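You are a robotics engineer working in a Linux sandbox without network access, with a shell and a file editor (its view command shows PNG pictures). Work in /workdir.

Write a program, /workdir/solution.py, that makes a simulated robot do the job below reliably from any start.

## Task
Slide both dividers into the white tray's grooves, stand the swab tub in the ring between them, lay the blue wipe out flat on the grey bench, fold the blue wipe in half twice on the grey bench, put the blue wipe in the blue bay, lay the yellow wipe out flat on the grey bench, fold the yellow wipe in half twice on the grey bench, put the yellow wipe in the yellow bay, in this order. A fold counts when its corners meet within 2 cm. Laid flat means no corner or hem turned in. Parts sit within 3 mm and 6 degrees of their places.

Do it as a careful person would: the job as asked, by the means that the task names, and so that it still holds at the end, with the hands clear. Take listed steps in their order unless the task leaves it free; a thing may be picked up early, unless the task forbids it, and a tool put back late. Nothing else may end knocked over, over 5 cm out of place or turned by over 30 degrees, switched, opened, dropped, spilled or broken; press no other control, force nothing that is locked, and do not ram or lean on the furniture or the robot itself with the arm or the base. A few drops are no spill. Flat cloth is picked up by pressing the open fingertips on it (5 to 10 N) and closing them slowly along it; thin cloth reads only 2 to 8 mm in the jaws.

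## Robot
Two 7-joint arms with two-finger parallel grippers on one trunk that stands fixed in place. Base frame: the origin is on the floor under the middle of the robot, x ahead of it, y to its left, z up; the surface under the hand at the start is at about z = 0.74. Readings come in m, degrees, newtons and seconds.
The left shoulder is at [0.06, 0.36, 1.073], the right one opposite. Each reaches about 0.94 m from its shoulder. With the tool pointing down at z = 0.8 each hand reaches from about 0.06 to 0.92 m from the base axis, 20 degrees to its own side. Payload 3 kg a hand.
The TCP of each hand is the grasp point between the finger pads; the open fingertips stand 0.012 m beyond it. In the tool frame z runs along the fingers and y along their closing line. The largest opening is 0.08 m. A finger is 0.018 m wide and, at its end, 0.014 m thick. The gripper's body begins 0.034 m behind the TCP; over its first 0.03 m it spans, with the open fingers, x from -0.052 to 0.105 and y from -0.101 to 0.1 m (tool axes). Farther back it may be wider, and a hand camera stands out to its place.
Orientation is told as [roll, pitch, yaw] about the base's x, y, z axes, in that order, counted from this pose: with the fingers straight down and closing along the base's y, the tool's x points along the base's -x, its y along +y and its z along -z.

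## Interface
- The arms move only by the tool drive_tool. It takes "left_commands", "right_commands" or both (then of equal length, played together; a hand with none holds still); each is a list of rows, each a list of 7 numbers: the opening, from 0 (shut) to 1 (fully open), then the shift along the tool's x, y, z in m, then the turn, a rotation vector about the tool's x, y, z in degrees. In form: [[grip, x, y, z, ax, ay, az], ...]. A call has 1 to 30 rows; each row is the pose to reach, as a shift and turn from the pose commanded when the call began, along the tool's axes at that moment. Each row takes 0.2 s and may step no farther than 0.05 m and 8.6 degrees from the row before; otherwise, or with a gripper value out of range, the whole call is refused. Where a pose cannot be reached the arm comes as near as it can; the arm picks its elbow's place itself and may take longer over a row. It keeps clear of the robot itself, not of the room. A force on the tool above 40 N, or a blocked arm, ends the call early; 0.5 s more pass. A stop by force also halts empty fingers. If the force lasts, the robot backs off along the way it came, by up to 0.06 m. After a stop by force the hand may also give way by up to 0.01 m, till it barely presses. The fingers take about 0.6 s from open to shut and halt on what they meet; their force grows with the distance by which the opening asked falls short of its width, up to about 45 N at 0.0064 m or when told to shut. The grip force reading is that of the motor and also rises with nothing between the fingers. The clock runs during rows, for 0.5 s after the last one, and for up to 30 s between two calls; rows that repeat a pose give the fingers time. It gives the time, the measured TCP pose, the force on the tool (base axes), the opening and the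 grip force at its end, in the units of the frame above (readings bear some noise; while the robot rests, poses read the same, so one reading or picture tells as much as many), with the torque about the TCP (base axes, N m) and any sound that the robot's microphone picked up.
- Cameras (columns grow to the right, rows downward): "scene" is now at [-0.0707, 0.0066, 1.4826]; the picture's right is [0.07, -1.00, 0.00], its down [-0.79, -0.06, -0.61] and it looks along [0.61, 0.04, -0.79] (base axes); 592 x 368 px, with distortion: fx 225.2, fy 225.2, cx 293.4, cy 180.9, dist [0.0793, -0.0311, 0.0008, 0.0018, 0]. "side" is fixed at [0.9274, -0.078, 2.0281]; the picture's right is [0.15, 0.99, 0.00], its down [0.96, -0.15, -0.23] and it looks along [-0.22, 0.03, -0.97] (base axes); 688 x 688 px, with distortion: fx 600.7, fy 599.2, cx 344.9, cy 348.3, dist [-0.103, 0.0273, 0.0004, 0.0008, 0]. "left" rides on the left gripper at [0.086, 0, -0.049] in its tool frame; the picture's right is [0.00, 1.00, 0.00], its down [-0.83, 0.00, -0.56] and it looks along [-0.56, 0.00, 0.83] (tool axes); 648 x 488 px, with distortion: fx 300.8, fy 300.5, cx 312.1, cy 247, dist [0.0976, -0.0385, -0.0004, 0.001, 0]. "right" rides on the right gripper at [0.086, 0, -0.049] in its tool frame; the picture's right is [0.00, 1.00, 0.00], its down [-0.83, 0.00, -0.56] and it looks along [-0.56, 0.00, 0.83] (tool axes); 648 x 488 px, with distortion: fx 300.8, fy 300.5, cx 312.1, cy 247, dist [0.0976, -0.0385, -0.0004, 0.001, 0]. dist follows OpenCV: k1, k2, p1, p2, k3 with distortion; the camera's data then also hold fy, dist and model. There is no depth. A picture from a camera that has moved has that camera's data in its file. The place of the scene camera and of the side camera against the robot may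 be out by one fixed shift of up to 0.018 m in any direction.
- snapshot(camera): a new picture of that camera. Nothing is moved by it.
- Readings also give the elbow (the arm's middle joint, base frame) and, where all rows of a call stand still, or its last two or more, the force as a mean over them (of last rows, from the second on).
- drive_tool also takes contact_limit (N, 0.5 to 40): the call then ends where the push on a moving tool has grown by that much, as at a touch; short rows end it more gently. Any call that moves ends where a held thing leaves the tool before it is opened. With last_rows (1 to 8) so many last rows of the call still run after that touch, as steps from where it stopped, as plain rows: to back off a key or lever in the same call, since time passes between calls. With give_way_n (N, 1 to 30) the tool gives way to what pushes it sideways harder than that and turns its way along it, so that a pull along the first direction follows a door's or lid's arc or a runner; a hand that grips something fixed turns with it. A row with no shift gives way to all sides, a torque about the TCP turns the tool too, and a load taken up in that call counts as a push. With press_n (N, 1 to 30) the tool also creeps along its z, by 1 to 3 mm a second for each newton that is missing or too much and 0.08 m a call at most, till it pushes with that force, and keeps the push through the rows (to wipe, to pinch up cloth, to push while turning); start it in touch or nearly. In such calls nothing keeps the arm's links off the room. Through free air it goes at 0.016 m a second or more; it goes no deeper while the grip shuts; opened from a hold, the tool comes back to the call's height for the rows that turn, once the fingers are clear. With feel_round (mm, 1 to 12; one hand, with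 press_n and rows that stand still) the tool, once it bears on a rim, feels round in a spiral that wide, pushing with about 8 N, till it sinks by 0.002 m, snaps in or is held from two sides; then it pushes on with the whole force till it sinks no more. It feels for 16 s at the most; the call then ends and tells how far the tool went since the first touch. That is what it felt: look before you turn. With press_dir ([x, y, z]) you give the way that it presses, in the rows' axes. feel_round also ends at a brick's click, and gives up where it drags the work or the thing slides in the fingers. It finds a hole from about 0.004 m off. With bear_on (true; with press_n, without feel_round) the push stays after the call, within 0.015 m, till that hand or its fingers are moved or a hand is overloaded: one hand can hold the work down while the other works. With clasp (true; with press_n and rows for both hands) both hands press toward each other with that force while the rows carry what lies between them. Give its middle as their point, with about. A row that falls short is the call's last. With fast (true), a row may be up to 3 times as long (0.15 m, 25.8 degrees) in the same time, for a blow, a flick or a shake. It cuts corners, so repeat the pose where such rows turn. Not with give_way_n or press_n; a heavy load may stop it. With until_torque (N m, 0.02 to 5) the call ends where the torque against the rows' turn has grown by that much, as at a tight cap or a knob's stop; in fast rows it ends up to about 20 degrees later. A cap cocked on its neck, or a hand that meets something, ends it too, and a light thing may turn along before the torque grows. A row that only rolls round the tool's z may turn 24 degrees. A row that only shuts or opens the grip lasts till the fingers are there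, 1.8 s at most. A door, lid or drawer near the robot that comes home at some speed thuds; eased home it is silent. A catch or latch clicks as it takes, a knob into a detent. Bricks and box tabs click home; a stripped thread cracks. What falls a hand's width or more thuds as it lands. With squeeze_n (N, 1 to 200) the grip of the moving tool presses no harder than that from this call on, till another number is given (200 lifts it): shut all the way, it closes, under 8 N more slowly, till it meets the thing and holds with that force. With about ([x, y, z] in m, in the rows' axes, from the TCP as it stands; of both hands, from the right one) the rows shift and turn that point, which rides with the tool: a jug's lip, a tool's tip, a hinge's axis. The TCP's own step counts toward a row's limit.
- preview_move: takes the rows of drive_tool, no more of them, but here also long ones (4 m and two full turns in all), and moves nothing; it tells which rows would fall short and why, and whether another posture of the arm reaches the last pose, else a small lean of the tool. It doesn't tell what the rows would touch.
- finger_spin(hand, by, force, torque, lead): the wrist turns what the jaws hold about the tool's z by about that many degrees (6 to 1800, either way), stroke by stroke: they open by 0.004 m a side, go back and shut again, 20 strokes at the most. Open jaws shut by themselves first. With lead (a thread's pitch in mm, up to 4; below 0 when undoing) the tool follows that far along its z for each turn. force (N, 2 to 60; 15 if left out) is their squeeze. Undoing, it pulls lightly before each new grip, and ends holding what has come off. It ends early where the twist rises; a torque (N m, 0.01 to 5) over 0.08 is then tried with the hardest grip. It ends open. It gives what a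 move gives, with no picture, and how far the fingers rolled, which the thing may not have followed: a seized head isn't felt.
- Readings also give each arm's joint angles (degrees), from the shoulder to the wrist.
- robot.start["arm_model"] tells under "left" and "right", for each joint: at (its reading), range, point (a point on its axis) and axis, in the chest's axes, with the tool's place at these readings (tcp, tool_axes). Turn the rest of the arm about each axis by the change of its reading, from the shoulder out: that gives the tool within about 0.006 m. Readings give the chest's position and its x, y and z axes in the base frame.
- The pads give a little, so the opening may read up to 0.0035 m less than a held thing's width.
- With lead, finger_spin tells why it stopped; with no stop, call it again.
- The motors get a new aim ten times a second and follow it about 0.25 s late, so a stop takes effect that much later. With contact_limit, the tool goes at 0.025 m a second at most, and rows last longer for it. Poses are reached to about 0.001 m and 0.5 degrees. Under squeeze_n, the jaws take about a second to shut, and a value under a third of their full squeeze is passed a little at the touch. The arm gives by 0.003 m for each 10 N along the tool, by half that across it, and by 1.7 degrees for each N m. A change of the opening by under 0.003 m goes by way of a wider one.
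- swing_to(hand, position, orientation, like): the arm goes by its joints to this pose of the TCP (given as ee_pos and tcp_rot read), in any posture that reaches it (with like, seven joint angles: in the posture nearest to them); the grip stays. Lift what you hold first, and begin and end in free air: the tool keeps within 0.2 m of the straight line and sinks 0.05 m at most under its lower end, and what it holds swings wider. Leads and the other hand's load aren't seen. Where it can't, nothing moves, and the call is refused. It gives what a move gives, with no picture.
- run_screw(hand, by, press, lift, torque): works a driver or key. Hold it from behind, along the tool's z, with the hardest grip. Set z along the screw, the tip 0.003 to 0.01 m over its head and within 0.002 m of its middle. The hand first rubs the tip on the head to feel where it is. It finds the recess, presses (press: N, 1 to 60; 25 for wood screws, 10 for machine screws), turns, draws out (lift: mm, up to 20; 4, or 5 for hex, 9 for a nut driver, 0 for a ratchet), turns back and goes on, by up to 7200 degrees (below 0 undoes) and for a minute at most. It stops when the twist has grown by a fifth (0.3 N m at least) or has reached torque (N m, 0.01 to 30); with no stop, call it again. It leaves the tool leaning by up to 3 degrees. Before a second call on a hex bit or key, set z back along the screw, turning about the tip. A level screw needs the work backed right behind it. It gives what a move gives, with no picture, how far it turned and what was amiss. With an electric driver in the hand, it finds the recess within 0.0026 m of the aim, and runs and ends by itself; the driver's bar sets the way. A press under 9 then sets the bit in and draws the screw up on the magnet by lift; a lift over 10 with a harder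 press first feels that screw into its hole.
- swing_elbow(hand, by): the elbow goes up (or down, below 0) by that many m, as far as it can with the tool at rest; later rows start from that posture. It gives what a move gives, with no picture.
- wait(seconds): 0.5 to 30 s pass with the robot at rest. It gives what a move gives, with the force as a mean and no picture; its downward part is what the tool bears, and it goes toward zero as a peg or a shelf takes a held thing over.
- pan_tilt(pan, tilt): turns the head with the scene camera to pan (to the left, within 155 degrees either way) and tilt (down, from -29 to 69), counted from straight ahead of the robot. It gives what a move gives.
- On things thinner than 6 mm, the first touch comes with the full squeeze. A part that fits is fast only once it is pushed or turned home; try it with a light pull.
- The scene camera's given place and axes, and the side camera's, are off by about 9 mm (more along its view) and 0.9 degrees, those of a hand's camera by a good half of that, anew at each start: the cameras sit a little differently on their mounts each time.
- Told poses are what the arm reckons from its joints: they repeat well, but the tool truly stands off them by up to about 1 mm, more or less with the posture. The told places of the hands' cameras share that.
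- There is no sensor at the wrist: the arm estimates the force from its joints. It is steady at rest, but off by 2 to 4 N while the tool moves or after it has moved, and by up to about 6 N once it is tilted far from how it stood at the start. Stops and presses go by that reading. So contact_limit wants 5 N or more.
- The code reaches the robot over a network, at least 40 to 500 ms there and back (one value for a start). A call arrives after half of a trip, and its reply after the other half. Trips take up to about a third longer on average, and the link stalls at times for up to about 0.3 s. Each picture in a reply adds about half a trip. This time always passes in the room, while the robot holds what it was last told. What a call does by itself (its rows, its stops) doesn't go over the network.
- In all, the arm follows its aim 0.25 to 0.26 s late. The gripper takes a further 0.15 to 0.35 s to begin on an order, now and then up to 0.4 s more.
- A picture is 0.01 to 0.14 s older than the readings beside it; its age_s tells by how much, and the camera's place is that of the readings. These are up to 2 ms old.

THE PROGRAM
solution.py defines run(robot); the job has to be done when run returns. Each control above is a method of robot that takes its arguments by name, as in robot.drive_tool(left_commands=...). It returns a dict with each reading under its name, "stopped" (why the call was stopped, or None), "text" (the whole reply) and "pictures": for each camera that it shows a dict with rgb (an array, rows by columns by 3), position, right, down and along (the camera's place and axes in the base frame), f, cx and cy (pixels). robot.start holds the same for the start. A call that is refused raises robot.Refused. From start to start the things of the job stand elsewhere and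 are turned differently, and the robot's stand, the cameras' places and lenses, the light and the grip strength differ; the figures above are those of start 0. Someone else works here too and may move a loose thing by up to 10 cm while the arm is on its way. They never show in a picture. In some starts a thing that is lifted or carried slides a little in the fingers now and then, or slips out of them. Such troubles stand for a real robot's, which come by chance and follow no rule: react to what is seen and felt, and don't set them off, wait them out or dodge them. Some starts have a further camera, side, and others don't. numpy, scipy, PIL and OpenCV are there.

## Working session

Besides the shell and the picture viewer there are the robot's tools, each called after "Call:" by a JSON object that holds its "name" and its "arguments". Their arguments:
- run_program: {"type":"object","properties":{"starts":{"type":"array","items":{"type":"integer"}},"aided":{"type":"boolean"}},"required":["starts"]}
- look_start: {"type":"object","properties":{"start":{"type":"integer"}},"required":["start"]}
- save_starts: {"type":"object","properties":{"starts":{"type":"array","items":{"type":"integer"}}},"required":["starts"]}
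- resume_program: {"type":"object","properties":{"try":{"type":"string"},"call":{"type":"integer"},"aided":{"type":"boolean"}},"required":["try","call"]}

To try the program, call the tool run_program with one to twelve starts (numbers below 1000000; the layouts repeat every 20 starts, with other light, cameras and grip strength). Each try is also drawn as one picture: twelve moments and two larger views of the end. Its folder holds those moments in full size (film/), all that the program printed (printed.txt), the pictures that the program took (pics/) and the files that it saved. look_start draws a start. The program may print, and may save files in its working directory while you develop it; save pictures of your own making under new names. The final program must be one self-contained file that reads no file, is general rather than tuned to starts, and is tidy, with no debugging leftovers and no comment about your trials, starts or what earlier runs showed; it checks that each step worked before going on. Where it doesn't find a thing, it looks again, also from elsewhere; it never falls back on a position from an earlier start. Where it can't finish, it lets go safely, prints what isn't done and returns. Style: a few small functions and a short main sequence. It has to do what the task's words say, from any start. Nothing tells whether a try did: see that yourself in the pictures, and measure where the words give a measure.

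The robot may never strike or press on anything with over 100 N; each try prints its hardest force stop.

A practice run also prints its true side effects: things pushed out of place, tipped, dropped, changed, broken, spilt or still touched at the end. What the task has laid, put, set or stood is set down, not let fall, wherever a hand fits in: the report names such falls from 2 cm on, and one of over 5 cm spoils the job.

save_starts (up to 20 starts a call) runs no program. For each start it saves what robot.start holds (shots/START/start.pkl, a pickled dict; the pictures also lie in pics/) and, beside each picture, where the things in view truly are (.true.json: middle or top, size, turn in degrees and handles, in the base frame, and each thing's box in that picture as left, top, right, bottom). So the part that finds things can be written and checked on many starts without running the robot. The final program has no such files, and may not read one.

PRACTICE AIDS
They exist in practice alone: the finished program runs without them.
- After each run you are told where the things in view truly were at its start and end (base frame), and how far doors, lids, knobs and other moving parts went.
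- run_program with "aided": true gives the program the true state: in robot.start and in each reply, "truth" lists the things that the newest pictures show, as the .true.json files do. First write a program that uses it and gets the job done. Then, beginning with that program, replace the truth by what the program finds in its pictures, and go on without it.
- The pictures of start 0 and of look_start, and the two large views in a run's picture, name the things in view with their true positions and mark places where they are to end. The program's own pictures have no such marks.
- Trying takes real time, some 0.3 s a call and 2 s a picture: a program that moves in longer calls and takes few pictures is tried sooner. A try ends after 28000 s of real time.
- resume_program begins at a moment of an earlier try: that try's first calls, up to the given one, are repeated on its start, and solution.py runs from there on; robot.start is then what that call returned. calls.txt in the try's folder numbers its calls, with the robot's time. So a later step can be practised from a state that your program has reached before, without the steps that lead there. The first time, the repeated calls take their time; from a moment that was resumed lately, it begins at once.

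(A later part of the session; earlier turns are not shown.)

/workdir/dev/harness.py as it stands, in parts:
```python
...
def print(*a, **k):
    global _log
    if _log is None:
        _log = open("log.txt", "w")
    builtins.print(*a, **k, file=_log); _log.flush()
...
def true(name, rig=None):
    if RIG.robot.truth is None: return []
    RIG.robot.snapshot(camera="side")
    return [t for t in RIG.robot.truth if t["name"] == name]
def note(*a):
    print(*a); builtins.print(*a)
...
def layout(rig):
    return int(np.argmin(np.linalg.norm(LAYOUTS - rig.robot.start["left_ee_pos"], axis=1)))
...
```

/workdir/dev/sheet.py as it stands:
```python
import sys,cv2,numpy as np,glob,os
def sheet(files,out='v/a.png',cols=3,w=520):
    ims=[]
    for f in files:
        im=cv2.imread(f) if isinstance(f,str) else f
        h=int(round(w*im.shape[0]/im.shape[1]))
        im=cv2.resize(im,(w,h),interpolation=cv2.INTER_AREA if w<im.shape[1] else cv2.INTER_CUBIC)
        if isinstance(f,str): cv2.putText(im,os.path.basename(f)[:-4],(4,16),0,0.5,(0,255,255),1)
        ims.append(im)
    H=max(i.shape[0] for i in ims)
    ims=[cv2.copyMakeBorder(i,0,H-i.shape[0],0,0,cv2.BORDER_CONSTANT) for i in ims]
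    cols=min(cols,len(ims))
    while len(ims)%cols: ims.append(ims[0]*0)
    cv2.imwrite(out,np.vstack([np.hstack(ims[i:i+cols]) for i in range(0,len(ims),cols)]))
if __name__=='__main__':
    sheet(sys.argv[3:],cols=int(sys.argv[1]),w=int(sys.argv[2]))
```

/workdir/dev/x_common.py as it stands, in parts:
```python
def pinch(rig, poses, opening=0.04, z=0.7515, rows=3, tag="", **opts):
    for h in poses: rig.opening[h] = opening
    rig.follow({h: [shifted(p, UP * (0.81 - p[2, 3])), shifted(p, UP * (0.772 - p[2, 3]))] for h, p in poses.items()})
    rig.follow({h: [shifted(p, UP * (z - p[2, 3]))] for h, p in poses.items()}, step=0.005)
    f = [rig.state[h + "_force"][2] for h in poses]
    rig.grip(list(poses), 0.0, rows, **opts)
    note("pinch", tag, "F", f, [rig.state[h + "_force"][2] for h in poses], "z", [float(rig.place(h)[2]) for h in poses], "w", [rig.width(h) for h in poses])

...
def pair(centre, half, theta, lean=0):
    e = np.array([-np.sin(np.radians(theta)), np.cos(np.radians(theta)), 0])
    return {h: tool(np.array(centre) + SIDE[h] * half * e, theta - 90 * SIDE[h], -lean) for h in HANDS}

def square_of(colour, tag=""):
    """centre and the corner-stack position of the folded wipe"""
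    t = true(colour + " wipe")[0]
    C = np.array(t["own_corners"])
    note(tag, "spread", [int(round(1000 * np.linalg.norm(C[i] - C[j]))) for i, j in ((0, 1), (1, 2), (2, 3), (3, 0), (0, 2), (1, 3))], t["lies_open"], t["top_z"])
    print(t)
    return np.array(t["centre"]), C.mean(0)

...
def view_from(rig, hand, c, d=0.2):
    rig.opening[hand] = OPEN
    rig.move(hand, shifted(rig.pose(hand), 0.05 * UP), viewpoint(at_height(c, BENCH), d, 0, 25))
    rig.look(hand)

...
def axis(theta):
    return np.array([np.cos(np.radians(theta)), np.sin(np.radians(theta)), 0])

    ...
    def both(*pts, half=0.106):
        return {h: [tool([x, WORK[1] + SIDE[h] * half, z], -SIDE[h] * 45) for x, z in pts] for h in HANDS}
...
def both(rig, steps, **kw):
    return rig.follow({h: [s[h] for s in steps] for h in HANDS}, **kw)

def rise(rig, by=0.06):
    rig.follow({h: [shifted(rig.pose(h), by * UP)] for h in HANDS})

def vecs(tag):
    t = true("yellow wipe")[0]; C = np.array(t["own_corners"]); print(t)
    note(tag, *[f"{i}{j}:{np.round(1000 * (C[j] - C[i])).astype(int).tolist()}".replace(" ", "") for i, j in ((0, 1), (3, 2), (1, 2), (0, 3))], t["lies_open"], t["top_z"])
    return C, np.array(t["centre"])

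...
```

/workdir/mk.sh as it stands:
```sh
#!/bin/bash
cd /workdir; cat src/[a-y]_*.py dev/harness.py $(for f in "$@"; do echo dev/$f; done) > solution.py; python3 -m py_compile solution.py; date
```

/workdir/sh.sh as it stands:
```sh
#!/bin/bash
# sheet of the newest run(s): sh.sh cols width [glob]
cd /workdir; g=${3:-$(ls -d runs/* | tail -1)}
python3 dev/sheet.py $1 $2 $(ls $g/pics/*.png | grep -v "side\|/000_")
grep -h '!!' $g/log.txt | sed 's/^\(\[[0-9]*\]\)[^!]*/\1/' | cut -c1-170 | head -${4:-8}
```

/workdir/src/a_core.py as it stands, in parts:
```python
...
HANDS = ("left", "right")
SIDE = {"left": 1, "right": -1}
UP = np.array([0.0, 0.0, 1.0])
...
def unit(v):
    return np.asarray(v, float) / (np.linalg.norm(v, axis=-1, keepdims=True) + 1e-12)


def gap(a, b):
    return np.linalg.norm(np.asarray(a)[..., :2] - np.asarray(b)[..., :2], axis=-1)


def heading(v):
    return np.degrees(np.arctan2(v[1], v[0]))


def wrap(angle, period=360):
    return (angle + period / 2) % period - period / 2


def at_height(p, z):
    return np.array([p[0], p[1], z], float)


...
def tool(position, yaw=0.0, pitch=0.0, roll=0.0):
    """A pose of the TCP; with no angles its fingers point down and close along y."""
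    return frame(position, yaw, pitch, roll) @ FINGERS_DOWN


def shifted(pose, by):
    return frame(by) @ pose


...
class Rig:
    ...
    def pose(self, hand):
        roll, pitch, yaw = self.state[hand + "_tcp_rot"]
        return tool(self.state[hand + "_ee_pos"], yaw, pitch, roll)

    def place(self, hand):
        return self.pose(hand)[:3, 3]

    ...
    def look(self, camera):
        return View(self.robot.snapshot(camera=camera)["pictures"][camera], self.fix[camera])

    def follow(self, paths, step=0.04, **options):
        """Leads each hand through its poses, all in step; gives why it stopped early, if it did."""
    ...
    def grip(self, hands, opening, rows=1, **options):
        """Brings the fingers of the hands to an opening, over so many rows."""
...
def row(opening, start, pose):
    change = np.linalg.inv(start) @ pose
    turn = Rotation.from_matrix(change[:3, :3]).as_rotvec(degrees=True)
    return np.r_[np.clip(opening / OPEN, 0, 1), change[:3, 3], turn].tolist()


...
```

Call:
{"name": "run_program", "arguments": {"starts": [0,2,3,4,7], "aided": true}}

```text
start 0: the program ran to its end; ended at 87 s after 38 calls; force stops 0; side effects: none; picture: runs/012_start0/film.png
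truly, at the start (base frame, m): red divider middle [0.792, -0.352, 0.774], turned -83.0 degrees; red divider middle [0.836, -0.346, 0.774], turned -83.0 degrees; swab tub middle [0.794, -0.056, 0.785], turned -125.0 degrees; blue wipe middle [0.674, 0.419, 0.758], its own corners [[0.61, 0.477, 0.741], [0.615, 0.39, 0.741], [0.664, 0.314, 0.741], [0.759, 0.481, 0.745]], 32% lying open; grey bench top [0.62, 0.052, 0.74], turned -90.0 degrees; blue bay top [0.64, -0.187, 0.744], turned 180.0 degrees; yellow wipe middle [0.702, 0.123, 0.755], its own corners [[0.743, 0.062, 0.741], [0.78, 0.173, 0.764], [0.65, 0.233, 0.741], [0.632, 0.016, 0.745]], 43% lying open; yellow bay top [0.64, -0.409, 0.744], turned 180.0 degrees; white tray middle [0.64, -0.298, 0.762], turned 180.0 degrees; black slotted rest middle [0.814, -0.349, 0.75], turned -83.0 degrees
truly, at the end (base frame, m): red divider middle [0.792, -0.352, 0.774], turned -83.0 degrees; red divider middle [0.836, -0.346, 0.774], turned -83.0 degrees; swab tub middle [0.794, -0.056, 0.785], turned -125.0 degrees; blue wipe middle [0.674, 0.419, 0.758], its own corners [[0.61, 0.477, 0.741], [0.615, 0.39, 0.741], [0.664, 0.314, 0.741], [0.759, 0.481, 0.745]], 32% lying open; grey bench top [0.62, 0.052, 0.74], turned -90.0 degrees; blue bay top [0.64, -0.187, 0.744], turned 180.0 degrees; yellow wipe middle [0.431, 0.039, 0.745], its own corners [[0.506, 0.076, 0.741], [0.507, 0.071, 0.743], [0.509, 0.07, 0.754], [0.486, 0.09, 0.741]], 27% lying open; yellow bay top [0.64, -0.409, 0.744], turned 180.0 degrees; white tray middle [0.64, -0.298, 0.762], turned 180.0 degrees
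pinch  F [5.9, 4.2] [6.0, 3.8] z [0.7537, 0.7539] w [0.0022, 0.002]
flat 01:[243,-3,0] 32:[235,-6,3] 12:[12,240,9] 03:[20,243,6] 0.98 0.75
pinch  F [9.3, 8.0] [7.6, 6.7] z [0.7538, 0.7537] w [0.0022, 0.002]
hang 01:[241,-26,3] 32:[236,-13,1] 12:[8,20,0] 03:[13,7,2] 0.08 0.885
fold1 01:[245,-9,0] 32:[238,-8,5] 12:[6,4,13] 03:[13,3,8] 0.51 0.754
pinch  F [10.7, 2.9] [9.6, 5.4] z [0.7555, 0.754] w [0.0075, 0.0029]
hang 01:[15,-5,1] 32:[42,-12,-13] 12:[22,1,5] 03:[-5,8,19] 0.07 0.889
fold2 01:[1,-5,2] 32:[23,-20,13] 12:[2,-1,11] 03:[-20,14,0] 0.27 0.758
real 162 elbows [0.483, -0.345]

start 2: the program ran to its end; ended at 86 s after 38 calls; force stops 0; side effects: none; picture: runs/012_start2/film.png
truly, at the start (base frame, m): red divider middle [0.787, -0.265, 0.774], turned -75.0 degrees; red divider middle [0.83, -0.254, 0.774], turned -75.0 degrees; swab tub middle [0.857, -0.039, 0.785], turned -138.0 degrees; blue wipe middle [0.616, 0.391, 0.757], its own corners [[0.575, 0.424, 0.741], [0.547, 0.365, 0.759], [0.615, 0.264, 0.741], [0.724, 0.431, 0.746]], 37% lying open; grey bench top [0.62, 0.052, 0.74], turned -90.0 degrees; blue bay top [0.64, -0.187, 0.744], turned 180.0 degrees; yellow wipe middle [0.771, 0.077, 0.754], its own corners [[0.806, 0.043, 0.742], [0.837, 0.151, 0.751], [0.709, 0.172, 0.741], [0.714, -0.045, 0.744]], 46% lying open; yellow bay top [0.64, -0.409, 0.744], turned 180.0 degrees; white tray middle [0.64, -0.298, 0.762], turned 180.0 degrees; black slotted rest middle [0.809, -0.259, 0.75], turned -75.0 degrees
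truly, at the end (base frame, m): red divider middle [0.787, -0.265, 0.774], turned -75.0 degrees; red divider middle [0.83, -0.254, 0.774], turned -75.0 degrees; swab tub middle [0.857, -0.039, 0.785], turned -138.0 degrees; blue wipe middle [0.616, 0.391, 0.757], its own corners [[0.575, 0.424, 0.741], [0.547, 0.365, 0.759], [0.615, 0.264, 0.741], [0.724, 0.431, 0.746]], 37% lying open; grey bench top [0.62, 0.052, 0.74], turned -90.0 degrees; blue bay top [0.64, -0.187, 0.744], turned 180.0 degrees; yellow wipe middle [0.433, 0.048, 0.746], its own corners [[0.505, 0.068, 0.741], [0.499, 0.092, 0.744], [0.515, 0.083, 0.75], [0.485, 0.111, 0.741]], 28% lying open; yellow bay top [0.64, -0.409, 0.744], turned 180.0 degrees; white tray middle [0.64, -0.298, 0.762], turned 180.0 degrees
pinch  F [5.0, 2.5] [5.2, 3.6] z [0.7541, 0.7543] w [0.0029, 0.0017]
flat 01:[240,7,0] 32:[242,4,-2] 12:[5,237,5] 03:[3,240,7] 0.97 0.748
pinch  F [7.7, 3.7] [5.8, 2.9] z [0.7539, 0.7538] w [0.0021, 0.0023]
hang 01:[238,-12,-16] 32:[243,7,0] 12:[13,17,0] 03:[8,-2,-16] 0.11 0.885
fold1 01:[242,34,-6] 32:[242,7,-2] 12:[15,5,6] 03:[15,32,2] 0.52 0.763
pinch  F [11.7, 9.7] [12.1, 4.7] z [0.7562, 0.7537] w [0.0071, 0.0027]
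hang 01:[20,20,10] 32:[35,-21,-21] 12:[15,-3,-11] 03:[0,38,20] 0.08 0.883
fold2 01:[-6,24,3] 32:[30,-28,9] 12:[16,-9,6] 03:[-20,43,0] 0.28 0.766
real 162 elbows [0.4711, -0.3461]

start 3: the program ran to its end; ended at 82 s after 38 calls; force stops 0; side effects: none; picture: runs/012_start3/film.png
truly, at the start (base frame, m): red divider middle [0.795, -0.312, 0.774], turned -95.0 degrees; red divider middle [0.838, -0.316, 0.774], turned -95.0 degrees; swab tub middle [0.788, -0.166, 0.785], turned 70.0 degrees; blue wipe middle [0.693, 0.393, 0.76], its own corners [[0.632, 0.452, 0.741], [0.615, 0.366, 0.741], [0.679, 0.309, 0.741], [0.775, 0.453, 0.745]], 32% lying open; grey bench top [0.62, 0.052, 0.74], turned -90.0 degrees; blue bay top [0.64, -0.187, 0.744], turned 180.0 degrees; yellow wipe middle [0.723, 0.1, 0.756], its own corners [[0.755, 0.064, 0.741], [0.803, 0.145, 0.779], [0.685, 0.211, 0.741], [0.63, 0.01, 0.743]], 42% lying open; yellow bay top [0.64, -0.409, 0.744], turned 180.0 degrees; white tray middle [0.64, -0.298, 0.762], turned 180.0 degrees; black slotted rest middle [0.817, -0.314, 0.75], turned -95.0 degrees
truly, at the end (base frame, m): red divider middle [0.795, -0.312, 0.774], turned -95.0 degrees; red divider middle [0.838, -0.316, 0.774], turned -95.0 degrees; swab tub middle [0.788, -0.166, 0.785], turned 70.0 degrees; blue wipe middle [0.693, 0.393, 0.76], its own corners [[0.632, 0.452, 0.741], [0.615, 0.366, 0.741], [0.679, 0.309, 0.741], [0.775, 0.453, 0.745]], 32% lying open; grey bench top [0.62, 0.052, 0.74], turned -90.0 degrees; blue bay top [0.64, -0.187, 0.744], turned 180.0 degrees; yellow wipe middle [0.444, 0.048, 0.746], its own corners [[0.511, 0.062, 0.741], [0.498, 0.104, 0.742], [0.516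, 0.117, 0.746], [0.453, 0.095, 0.741]], 29% lying open; yellow bay top [0.64, -0.409, 0.744], turned 180.0 degrees; white tray middle [0.64, -0.298, 0.762], turned 180.0 degrees
pinch  F [4.1, 3.7] [4.1, 6.1] z [0.7541, 0.7542] w [0.008, 0.0026]
flat 01:[246,-10,0] 32:[229,8,-6] 12:[9,238,7] 03:[26,220,13] 0.94 0.754
pinch  F [5.5, 5.7] [5.7, 4.6] z [0.7536, 0.7541] w [0.0022, 0.0022]
hang 01:[244,-13,-12] 32:[235,-14,0] 12:[15,20,0] 03:[24,21,-12] 0.11 0.886
fold1 01:[246,9,-2] 32:[235,-2,-14] 12:[15,5,6] 03:[26,16,18] 0.54 0.761
pinch  F [13.2, 9.5] [10.8, 7.2] z [0.7554, 0.7537] w [0.0032, 0.0045]
hang 01:[14,36,23] 32:[19,18,0] 12:[1,26,4] 03:[-4,44,27] 0.09 0.883
fold2 01:[-13,42,1] 32:[63,22,5] 12:[18,13,4] 03:[-58,33,0] 0.29 0.772
real 146 elbows [0.486, -0.347]

start 4: the program ran to its end; ended at 82 s after 41 calls; force stops 1, the hardest at 40 N; side effects: none; picture: runs/012_start4/film.png
truly, at the start (base frame, m): red divider middle [0.839, -0.273, 0.774], turned -86.0 degrees; red divider middle [0.883, -0.27, 0.774], turned -86.0 degrees; swab tub middle [0.773, -0.015, 0.785], turned -66.0 degrees; blue wipe middle [0.641, 0.398, 0.76], its own corners [[0.567, 0.417, 0.742], [0.586, 0.33, 0.741], [0.659, 0.294, 0.741], [0.713, 0.483, 0.745]], 36% lying open; grey bench top [0.62, 0.052, 0.74], turned -90.0 degrees; blue bay top [0.64, -0.187, 0.744], turned 180.0 degrees; yellow wipe middle [0.701, 0.117, 0.753], its own corners [[0.721, 0.088, 0.747], [0.755, 0.193, 0.742], [0.653, 0.213, 0.741], [0.648, -0.001, 0.743]], 42% lying open; yellow bay top [0.64, -0.409, 0.744], turned 180.0 degrees; white tray middle [0.64, -0.298, 0.762], turned 180.0 degrees; black slotted rest middle [0.861, -0.272, 0.75], turned -86.0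 degrees
truly, at the end (base frame, m): red divider middle [0.839, -0.273, 0.774], turned -86.0 degrees; red divider middle [0.883, -0.27, 0.774], turned -86.0 degrees; swab tub middle [0.774, -0.016, 0.785], turned -66.0 degrees; blue wipe middle [0.641, 0.398, 0.76], its own corners [[0.567, 0.417, 0.742], [0.586, 0.33, 0.741], [0.659, 0.294, 0.741], [0.713, 0.483, 0.745]], 36% lying open; grey bench top [0.62, 0.052, 0.74], turned -90.0 degrees; blue bay top [0.64, -0.187, 0.744], turned 180.0 degrees; yellow wipe middle [0.426, 0.056, 0.747], its own corners [[0.496, 0.092, 0.741], [0.473, 0.112, 0.745], [0.488, 0.122, 0.743], [0.442, 0.102, 0.741]], 27% lying open; yellow bay top [0.64, -0.409, 0.744], turned 180.0 degrees; white tray middle [0.64, -0.298, 0.762], turned 180.0 degrees
pinch  F [4.4, 2.2] [3.1, 2.9] z [0.7535, 0.7539] w [0.0025, 0.0025]
laid 01:[244,0,-3] 32:[236,-5,6] 12:[3,224,15] 03:[11,229,6] 0.91 0.756
flat 01:[243,-4,-3] 32:[240,-2,-6] 12:[9,234,4] 03:[12,232,7] 0.95 0.753
pinch  F [6.6, 2.8] [7.4, 4.2] z [0.7538, 0.7543] w [0.0021, 0.007]
hang 01:[243,1,-21] 32:[243,-7,-3] 12:[14,14,1] 03:[14,22,-17] 0.11 0.886
fold1 01:[245,27,0] 32:[244,3,-5] 12:[16,7,4] 03:[17,31,9] 0.5 0.769
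pinch  F [11.1, 6.1] [3.5, -0.8] z [0.7566, 0.7539] w [0.0108, 0.0104]
hang 01:[2,12,27] 32:[33,-4,-13] 12:[10,12,-10] 03:[-21,28,30] 0.09 0.888
fold2 01:[-23,20,4] 32:[46,20,2] 12:[15,10,-2] 03:[-54,10,0] 0.27 0.766
real 170 elbows [0.554, -0.3438]

start 7: the program ran to its end; ended at 92 s after 41 calls; force stops 0; side effects: none; picture: runs/012_start7/film.png
truly, at the start (base frame, m): red divider middle [0.805, -0.308, 0.774], turned -111.0 degrees; red divider middle [0.846, -0.324, 0.774], turned -111.0 degrees; swab tub middle [0.833, -0.005, 0.785], turned -55.0 degrees; blue wipe middle [0.664, 0.406, 0.757], its own corners [[0.613, 0.418, 0.741], [0.618, 0.336, 0.745], [0.721, 0.307, 0.744], [0.718, 0.497, 0.746]], 37% lying open; grey bench top [0.62, 0.052, 0.74], turned -90.0 degrees; blue bay top [0.64, -0.187, 0.744], turned 180.0 degrees; yellow wipe middle [0.735, 0.11, 0.755], its own corners [[0.754, 0.07, 0.741], [0.819, 0.146, 0.769], [0.664, 0.217, 0.741], [0.672, 0.008, 0.744]], 40% lying open; yellow bay top [0.64, -0.409, 0.744], turned 180.0 degrees; white tray middle [0.64, -0.298, 0.762], turned 180.0 degrees; black slotted rest middle [0.826, -0.316, 0.75], turned -111.0 degrees
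truly, at the end (base frame, m): red divider middle [0.805, -0.308, 0.774], turned -111.0 degrees; red divider middle [0.846, -0.324, 0.774], turned -111.0 degrees; swab tub middle [0.833, -0.005, 0.785], turned -55.0 degrees; blue wipe middle [0.664, 0.406, 0.757], its own corners [[0.613, 0.418, 0.741], [0.618, 0.336, 0.745], [0.721, 0.307, 0.744], [0.718, 0.497, 0.746]], 37% lying open; grey bench top [0.62, 0.052, 0.74], turned -90.0 degrees; blue bay top [0.64, -0.187, 0.744], turned 180.0 degrees; yellow wipe middle [0.422, 0.05, 0.744], its own corners [[0.47, 0.099, 0.741], [0.487, 0.1, 0.741], [0.472, 0.13, 0.741], [0.466, 0.112, 0.741]], 30% lying open; yellow bay top [0.64, -0.409, 0.744], turned 180.0 degrees; white tray middle [0.64, -0.298, 0.762], turned 180.0 degrees
pinch  F [4.6, 3.4] [4.7, 2.8] z [0.7543, 0.7544] w [0.0036, 0.0022]
laid 01:[244,-4,0] 32:[239,-12,-5] 12:[10,227,0] 03:[15,235,5] 0.94 0.754
flat 01:[244,-4,0] 32:[239,-12,-5] 12:[10,227,0] 03:[15,235,5] 0.94 0.754
pinch  F [2.8, 6.6] [4.7, 6.9] z [0.7535, 0.7542] w [0.0025, 0.0025]
hang 01:[241,-15,18] 32:[242,-23,-11] 12:[-5,3,-27] 03:[-6,11,2] 0.12 0.887
fold1 01:[234,-19,1] 32:[245,4,-6] 12:[4,29,-1] 03:[-7,6,6] 0.52 0.754
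pinch  F [8.5, 3.9] [9.9, 6.4] z [0.7548, 0.7544] w [0.0076, 0.0083]
hang 01:[16,-2,-10] 32:[18,20,5] 12:[-6,34,18] 03:[-8,12,3] 0.09 0.889
fold2 01:[17,1,0] 32:[6,18,0] 12:[-15,30,0] 03:[-4,13,0] 0.3 0.758
real 161 elbows [0.5548, -0.346]
```

```bash
cd /workdir; ./sh.sh 5 330 "runs/012*"
```

```text
[7]!! the right wrist leant on something, up to 7 N
[8]!! the left forearm leant on something, up to 9 N
[7]!! the right wrist leant on something, up to 10 N
[8]!! the left forearm leant on something, up to 18 N
[10]!! the left forearm leant on something, up to 8 N  !! stopped in row 1 (left hand): the arm was blocked (arm near the other arm); the commanded pose is now the measur
[11]!! the left forearm leant on something, up to 5 N
[7]!! the left forearm leant on something, up to 21 N  !! stopped in row 20 (right hand): the arm was blocked; the commanded pose is now the measured one
[8]!! the left forearm leant on something, up to 18 N
```

View /workdir/v/a.png

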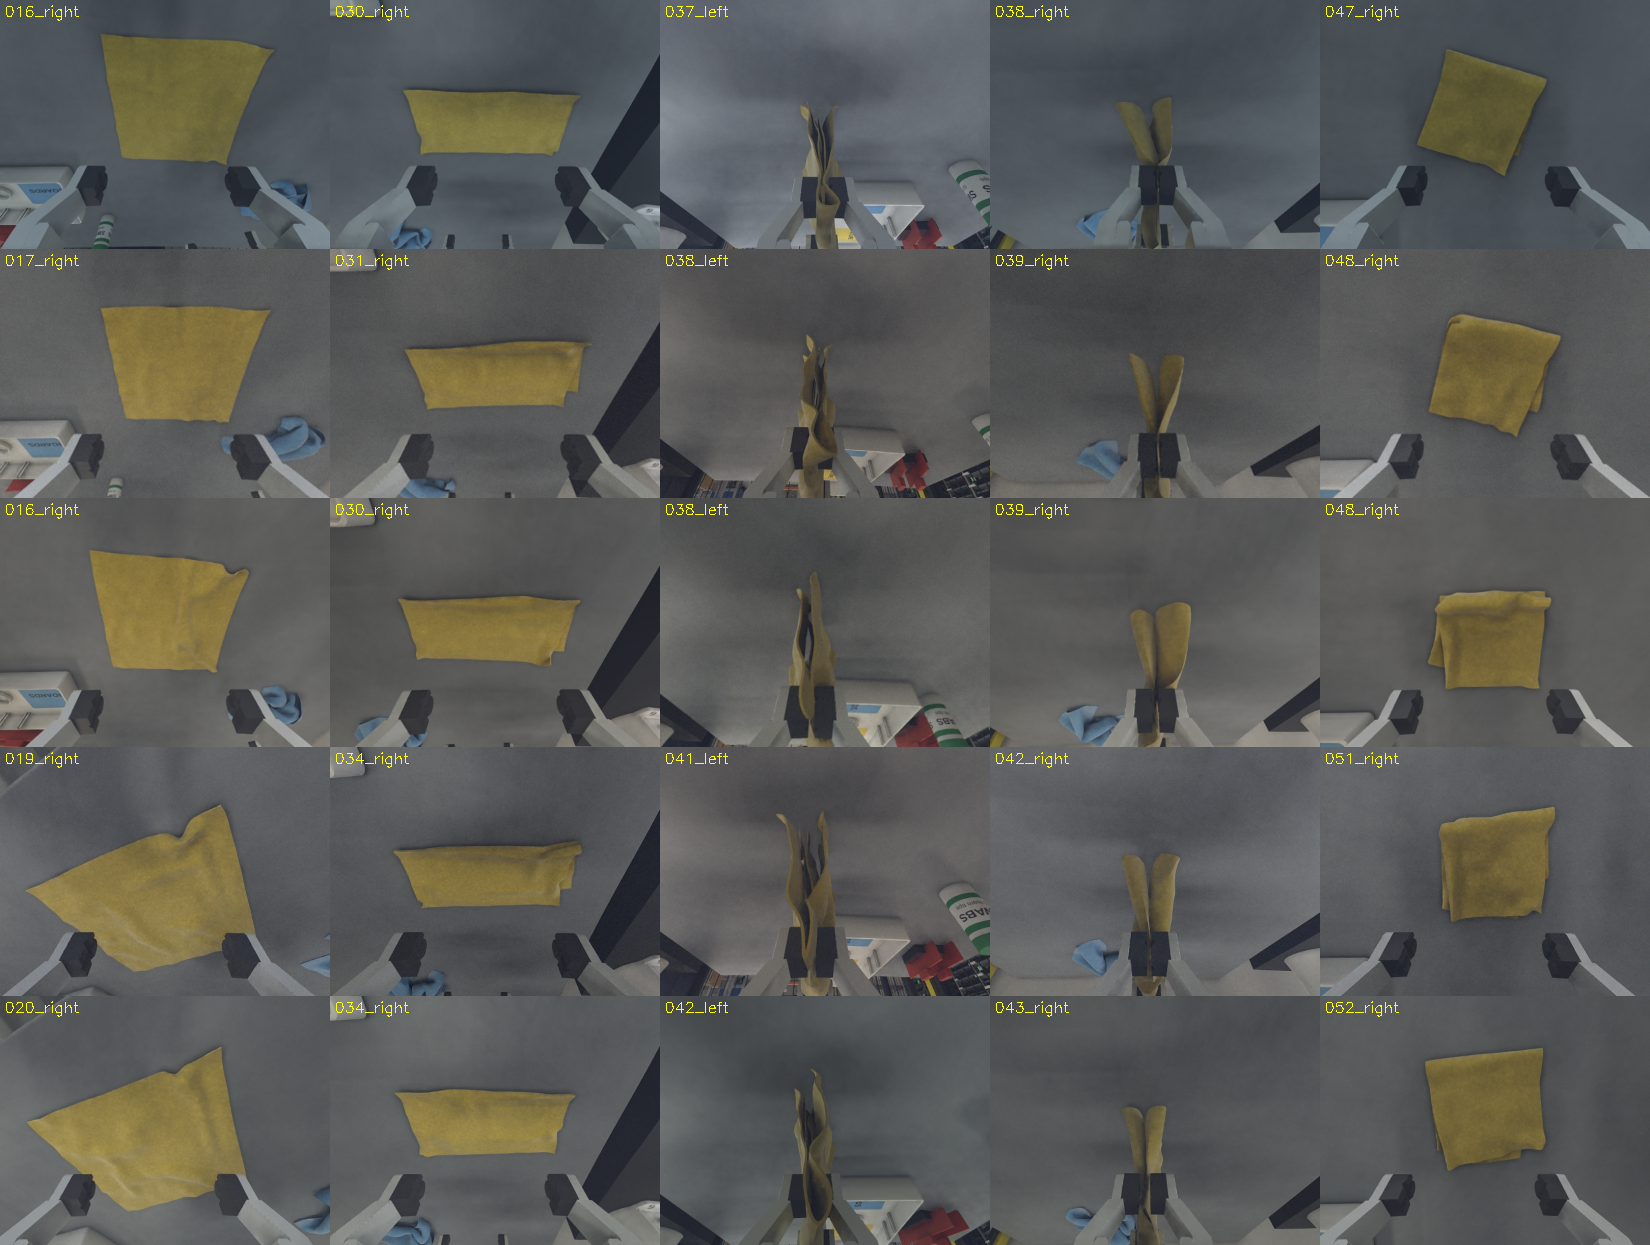

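```bash
cd /workdir && cat > dev/x_air.py <<'EOF'

def experiment(rig):
    k = [0, 2].index(layout(rig))
    def home():
        rig.follow({h: [tool([0.5, 0.24 * SIDE[h], 1.0], -50 * SIDE[h])] for h in HANDS})
        for h in HANDS:
            if SIDE[h] * rig.state[h + "_elbow"][1] > 0.37:
                rig.state = rig.robot.swing_elbow(hand=h, by=0.2)
    home()
    cases = [[(0.105, 0, th, y) for th, y in ((-45, 0.06), (-60, 0.06), (-75, 0.06), (-90, 0.06), (45, 0.06), (60, 0.06), (75, 0.06), (90, 0.06), (90, 0.15))],
             [(0.05, ln, th, 0.06) for th, ln in ((0, 5), (0, 12), (-30, 5), (-30, 12), (-45, 12), (15, 12), (30, 5), (30, 12), (45, 12))]][k]
    for half, lean, th, y in cases:
        c = np.array([0.43, y, 0])
        both(rig, [pair(c + 0.92 * UP, 0.13, t, lean) for t in np.linspace(0, th, 4)])
        out = []
        for s, z in ((0, 0.8), (0.06, 0.98), (-0.06, 0.8)):
            ps = pair(c + s * axis(th) + z * UP, half, th, lean)
            t0 = rig.state["clock"]
            both(rig, [ps])
            out.append("%.2f/%.2f e%d t%.1f%s" % (rig.state["left_elbow"][1], rig.state["right_elbow"][1], 1000 * max(np.linalg.norm(rig.place(h) - ps[h][:3, 3]) for h in HANDS), rig.state["clock"] - t0, " LEANT" * ("leant" in rig.state["text"])))
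        note(half, lean, th, y, "|".join(out))
        both(rig, [pair(c + 0.92 * UP, 0.13, t, lean) for t in np.linspace(th, 0, 4)])
        for h in HANDS:
            if SIDE[h] * rig.state[h + "_elbow"][1] > 0.37:
                rig.state = rig.robot.swing_elbow(hand=h, by=0.2)
                note("  swing", h, rig.state[h + "_elbow"], [int(j) for j in rig.state[h + "_joint angles"]])
EOF
./mk.sh x_common.py x_air.py
```

```text
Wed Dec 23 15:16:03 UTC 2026
```

Call:
{"name": "run_program", "arguments": {"starts": [0,2], "aided": true}}

```text
start 0: the program ran to its end; ended at 125 s after 50 calls; force stops 0; side effects: none; picture: runs/013_start0/film.png
truly, at the start (base frame, m): red divider middle [0.792, -0.352, 0.774], turned -83.0 degrees; red divider middle [0.836, -0.346, 0.774], turned -83.0 degrees; swab tub middle [0.794, -0.056, 0.785], turned -125.0 degrees; blue wipe middle [0.674, 0.419, 0.758], its own corners [[0.61, 0.477, 0.741], [0.615, 0.39, 0.741], [0.664, 0.314, 0.741], [0.759, 0.481, 0.745]], 32% lying open; grey bench top [0.62, 0.052, 0.74], turned -90.0 degrees; blue bay top [0.64, -0.187, 0.744], turned 180.0 degrees; yellow wipe middle [0.702, 0.123, 0.755], its own corners [[0.743, 0.062, 0.741], [0.78, 0.173, 0.764], [0.65, 0.233, 0.741], [0.632, 0.016, 0.745]], 43% lying open; yellow bay top [0.64, -0.409, 0.744], turned 180.0 degrees; white tray middle [0.64, -0.298, 0.762], turned 180.0 degrees; black slotted rest middle [0.814, -0.349, 0.75], turned -83.0 degrees
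truly, at the end (base frame, m): red divider middle [0.792, -0.352, 0.774], turned -83.0 degrees; red divider middle [0.836, -0.346, 0.774], turned -83.0 degrees; swab tub middle [0.794, -0.056, 0.785], turned -125.0 degrees; blue wipe middle [0.674, 0.419, 0.758], its own corners [[0.61, 0.477, 0.741], [0.615, 0.39, 0.741], [0.664, 0.314, 0.741], [0.759, 0.481, 0.745]], 32% lying open; grey bench top [0.62, 0.052, 0.74], turned -90.0 degrees; blue bay top [0.64, -0.187, 0.744], turned 180.0 degrees; yellow wipe middle [0.702, 0.123, 0.755], its own corners [[0.743, 0.062, 0.741], [0.78, 0.173, 0.764], [0.65, 0.233, 0.741], [0.632, 0.016, 0.745]], 43% lying open; yellow bay top [0.64, -0.409, 0.744], turned 180.0 degrees; white tray middle [0.64, -0.298, 0.762], turned 180.0 degrees
0.105 0 -45 0.06 0.28/-0.25 e0 t1.4|0.31/-0.32 e1 t1.7|0.30/-0.24 e1 t1.9
0.105 0 -60 0.06 0.27/-0.25 e0 t1.6|0.29/-0.32 e0 t1.7|0.29/-0.23 e1 t1.9
0.105 0 -75 0.06 0.29/-0.24 e1 t2.7|0.30/-0.32 e2 t2.4|0.33/-0.22 e1 t3.2
0.105 0 -90 0.06 0.31/-0.24 e1 t1.8|0.34/-0.31 e2 t2.4|0.38/-0.21 e0 t1.9
0.105 0 45 0.06 0.21/-0.28 e1 t2.0|0.50/-0.29 e0 t2.3|0.21/-0.29 e1 t2.4
  swing left [0.114, 0.398, 1.393] [-107, 13, 129, 153, -16, 35, -53]
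0.105 0 60 0.06 0.23/-0.28 e0 t1.5|0.49/-0.28 e0 t1.8|0.21/-0.29 e1 t2.7
  swing left [0.107, 0.3792, 1.3959] [-119, 10, 142, 154, -10, 34, -57]
0.105 0 75 0.06 0.22/-0.27 e0 t1.6|0.50/-0.27 e0 t1.9|0.19/-0.30 e1 t2.0
  swing left [0.0991, 0.3692, 1.397] [-131, 9, 154, 154, -7, 34, -59]
0.105 0 90 0.06 0.21/-0.26 e0 t1.6|0.49/-0.26 e2 t2.5|0.18/-0.29 e2 t2.6
  swing left [0.1241, 0.417, 1.388] [-98, 15, 119, 153, -23, 37, -48]
0.105 0 90 0.15 0.23/-0.22 e1 t2.0|0.21/-0.20 e1 t3.5|0.13/-0.26 e1 t1.9
real 67 elbows [0.527, -0.3491]

start 2: the program ran to its end; ended at 112 s after 55 calls; force stops 0; side effects: none; picture: runs/013_start2/film.png
truly, at the start (base frame, m): red divider middle [0.787, -0.265, 0.774], turned -75.0 degrees; red divider middle [0.83, -0.254, 0.774], turned -75.0 degrees; swab tub middle [0.857, -0.039, 0.785], turned -138.0 degrees; blue wipe middle [0.616, 0.391, 0.757], its own corners [[0.575, 0.424, 0.741], [0.547, 0.365, 0.759], [0.615, 0.264, 0.741], [0.724, 0.431, 0.746]], 37% lying open; grey bench top [0.62, 0.052, 0.74], turned -90.0 degrees; blue bay top [0.64, -0.187, 0.744], turned 180.0 degrees; yellow wipe middle [0.771, 0.077, 0.754], its own corners [[0.806, 0.043, 0.742], [0.837, 0.151, 0.751], [0.709, 0.172, 0.741], [0.714, -0.045, 0.744]], 46% lying open; yellow bay top [0.64, -0.409, 0.744], turned 180.0 degrees; white tray middle [0.64, -0.298, 0.762], turned 180.0 degrees; black slotted rest middle [0.809, -0.259, 0.75], turned -75.0 degrees
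truly, at the end (base frame, m): red divider middle [0.787, -0.265, 0.774], turned -75.0 degrees; red divider middle [0.83, -0.254, 0.774], turned -75.0 degrees; swab tub middle [0.857, -0.039, 0.785], turned -138.0 degrees; blue wipe middle [0.616, 0.391, 0.757], its own corners [[0.575, 0.424, 0.741], [0.547, 0.365, 0.759], [0.615, 0.264, 0.741], [0.724, 0.431, 0.746]], 37% lying open; grey bench top [0.62, 0.052, 0.74], turned -90.0 degrees; blue bay top [0.64, -0.187, 0.744], turned 180.0 degrees; yellow wipe middle [0.771, 0.077, 0.754], its own corners [[0.806, 0.043, 0.742], [0.837, 0.151, 0.751], [0.709, 0.172, 0.741], [0.714, -0.045, 0.744]], 46% lying open; yellow bay top [0.64, -0.409, 0.744], turned 180.0 degrees; white tray middle [0.64, -0.298, 0.762], turned 180.0 degrees; black slotted rest middle [0.809, -0.259, 0.75], turned -75.0 degrees
0.05 5 0 0.06 0.28/-0.24 e0 t1.9|0.40/-0.29 e1 t3.0|0.34/-0.24 e1 t1.9
  swing left [0.1139, 0.4018, 1.3919] [-108, 13, 128, 154, -10, 32, -59]
0.05 12 0 0.06 0.38/-0.24 e1 t2.3|0.45/-0.29 e1 t1.9|0.35/-0.24 e1 t2.0
  swing left [0.115, 0.421, 1.389] [-105, 16, 123, 157, -4, 28, -67]
0.05 5 -30 0.06 0.25/-0.27 e49 t2.2|0.30/-0.30 e5 t1.6|0.30/-0.30 e206 t1.0
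  swing left [0.1048, 0.3881, 1.395] [-118, 11, 140, 155, -6, 31, -62]
0.05 12 -30 0.06 0.22/-0.27 e48 t1.5|0.28/-0.31 e2 t1.5|0.29/-0.29 e123 t2.3
  swing left [0.1019, 0.3939, 1.395] [-118, 12, 139, 157, 6, 27, -74]
0.05 12 -45 0.06 0.20/-0.26 e27 t1.5|0.28/-0.30 e62 t2.3|0.28/-0.30 e169 t0.8
  swing left [0.1039, 0.3931, 1.3953] [-118, 12, 138, 157, 6, 28, -74]
0.05 12 15 0.06 0.40/-0.26 e1 t2.5|0.49/-0.29 e0 t1.7|0.35/-0.26 e1 t2.2
  swing left [0.1101, 0.4108, 1.392] [-109, 14, 128, 157, 0, 28, -70]
0.05 5 30 0.06 0.42/-0.26 e1 t2.6|0.51/-0.28 e0 t1.7|0.37/-0.27 e0 t2.1
  swing left [0.11, 0.4059, 1.393] [-110, 14, 130, 156, -11, 32, -57]
0.05 12 30 0.06 0.43/-0.26 e1 t2.6 LEANT|0.53/-0.29 e0 t1.7|0.38/-0.27 e2 t1.9
  swing left [0.055, 0.403, 1.3971] [-133, 19, 161, 169, 1, 18, -34]
0.05 12 45 0.06 0.40/-0.27 e1 t2.9|0.52/-0.28 e1 t1.7|0.36/-0.28 e1 t2.6
  swing left [0.0599, 0.4299, 1.3922] [-124, 23, 151, 171, -18, 19, -6]
real 63 elbows [0.5481, -0.3491]
```

```bash
cd /workdir && cat > dev/x_sd.py <<'EOF'

def spread3(rig):
    t = true("yellow wipe")[0]; C, m = np.array(t["own_corners"]), np.array(t["centre"])
    P = {}
    for h, i in (("left", 2), ("right", 3)):
        d = unit(at_height(m - C[i], 0))
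        P[h] = tool(C[i] + 0.022 * d, heading(d))
    pinch(rig, P)
    rig.follow({h: [shifted(rig.pose(h), 0.26 * UP)] for h in HANDS})
    def at(x, z, half=0.106):
        return {h: tool([x, 0.03 + SIDE[h] * half, z], -45 * SIDE[h]) for h in HANDS}
    both(rig, [at(0.6, 1.01)])
    both(rig, [at(0.58, 0.97), at(0.45, 0.82), at(0.38, 0.77), at(0.32, 0.757), at(0.32, 0.7525)], step=0.025)
    rig.grip(HANDS, 0.04, 2)
    both(rig, [at(0.30, 0.753, 0.126)], step=0.005)
    rise(rig, 0.04)

def unfurl(rig, u, opening, shift, rows=6):
    cmds = {h + "_commands": [row(opening * t, rig.pose(h), shifted(rig.pose(h), u * t * shift)) for t in [*np.linspace(0, 1, rows + 1)[1:], 1]] for h in HANDS}
    rig.state = rig.robot.drive_tool(**cmds)
    rig.opening = {h: opening for h in HANDS}

def drape(rig, edge, half, theta, lean, theta2, hem, opening, m, zp, zl, target, still):
    """edge: middle of the end to take; hem: where the other end is to lie"""
    pinch(rig, pair(edge - (m + opening / 2) * axis(theta), half, theta, lean), opening, zp, rows=5)
    L = 0.245 - m - opening
    u = axis(theta2)
    def at(s, z):
        return pair(hem + s * u + (0.754 + z) * UP, half, theta2, lean)
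    both(rig, [pair(at_height(edge - 0.08 * axis(theta), 0.77 + L), half, theta, lean)] + [pair(hem + 0.03 * u + (0.77 + L) * UP, half, t, lean) for t in np.linspace(theta, theta2, 4)[2:]], step=0.03)
    vecs("hang")
    both(rig, [at(0.02, L - 0.01), at(-0.6 * L, 0.25 * L), at(-L, 0.008)], step=0.02)
    b, th = target("laid", theta2)
    c0 = (rig.place("left") + rig.place("right")) / 2
    r = 0.1225 - m - opening
    def goal(b, th):
        return at_height(b - (m + opening * (1 if still else 0.5)) * axis(th), 0)
    g = goal(b, th); c0 = at_height(c0, 0)
    both(rig, [pair(c0 + t * (g - c0) + (0.758 + z) * UP, half, theta2 + t * (th - theta2), lean) for t, z in ((0.15, 0.55 * r), (0.5, 0.75 * r), (0.85, 0.55 * r), (1.04, 0.02))], step=0.02)
    b, _ = target("over", theta2)
    g = goal(b, th)
    both(rig, [pair(g + zl * UP, half, th, lean)], step=0.006)
    rig.look("right")
    f = [rig.state[h + "_force"][2] for h in HANDS]
    unfurl(rig, axis(th), opening, opening / 2 if still else 0)
    note("unfurl F", f, [rig.state[h + "_force"][2] for h in HANDS])
    rise(rig, 0.07)
    rig.look("right")

def target1(tag, theta):
    C, _ = vecs(tag); print(C)
    return (C[2] + C[3]) / 2, heading(C[2] - C[3]) - 90

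def experiment(rig):
    k = [0, 2, 3, 4, 7].index(layout(rig))
    spread3(rig)
    C, m = vecs("flat")
    drape(rig, (C[0] + C[1]) / 2, gap(C[0], C[1]) / 2 - 0.014, heading(C[1] - C[0]) - 90, 0, -75, np.array([0.45, -0.04, 0]), 0.04, 0.018, 0.7515, 0.753, target1, k % 2 == 0)
    C, m = vecs("fold1")
    theta = heading(C[1] + C[2] - C[0] - C[3])
    stack = (C[1] + C[2]) / 2
    both(rig, [pair([0.48, 0.03, 0.83], 0.1, t, 3) for t in (-45, -15, theta)])
    op = 0.06
    def target2(tag, th):
        C, _ = vecs(tag)
        b = at_height((C[0] + C[3]) / 2, 0)
        v = at_height(rig.place("right"), 0) - 0.015 * axis(th + 90) - (op + 0.018) * axis(th)
        if tag == "laid":
            target2.th = th + 2 * wrap(heading(b - v) - th)
            note("skew", round(target2.th - th, 1))
        return b + 0.065 * axis(target2.th + 90), target2.th
    drape(rig, stack + 0.065 * axis(theta + 90), 0.05, theta, 6, 10, np.array([0.53, 0.03, 0]), op, 0.018, 0.7515, 0.755, target2, k % 2 == 0)
    rig.follow({"left": [tool([0.55, 0.2, 0.85], -70), tool([0.6, 0.3, 0.95], -30)], "right": [tool([0.45, 0.0, 0.85], 70), tool([0.45, 0.02, 0.87], 30)]})
    view_from(rig, "right", [0.47, 0.03])
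    vecs("fold2"); square_of("yellow")
EOF
./mk.sh x_common.py x_sd.py
```

```text
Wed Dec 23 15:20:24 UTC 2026
```

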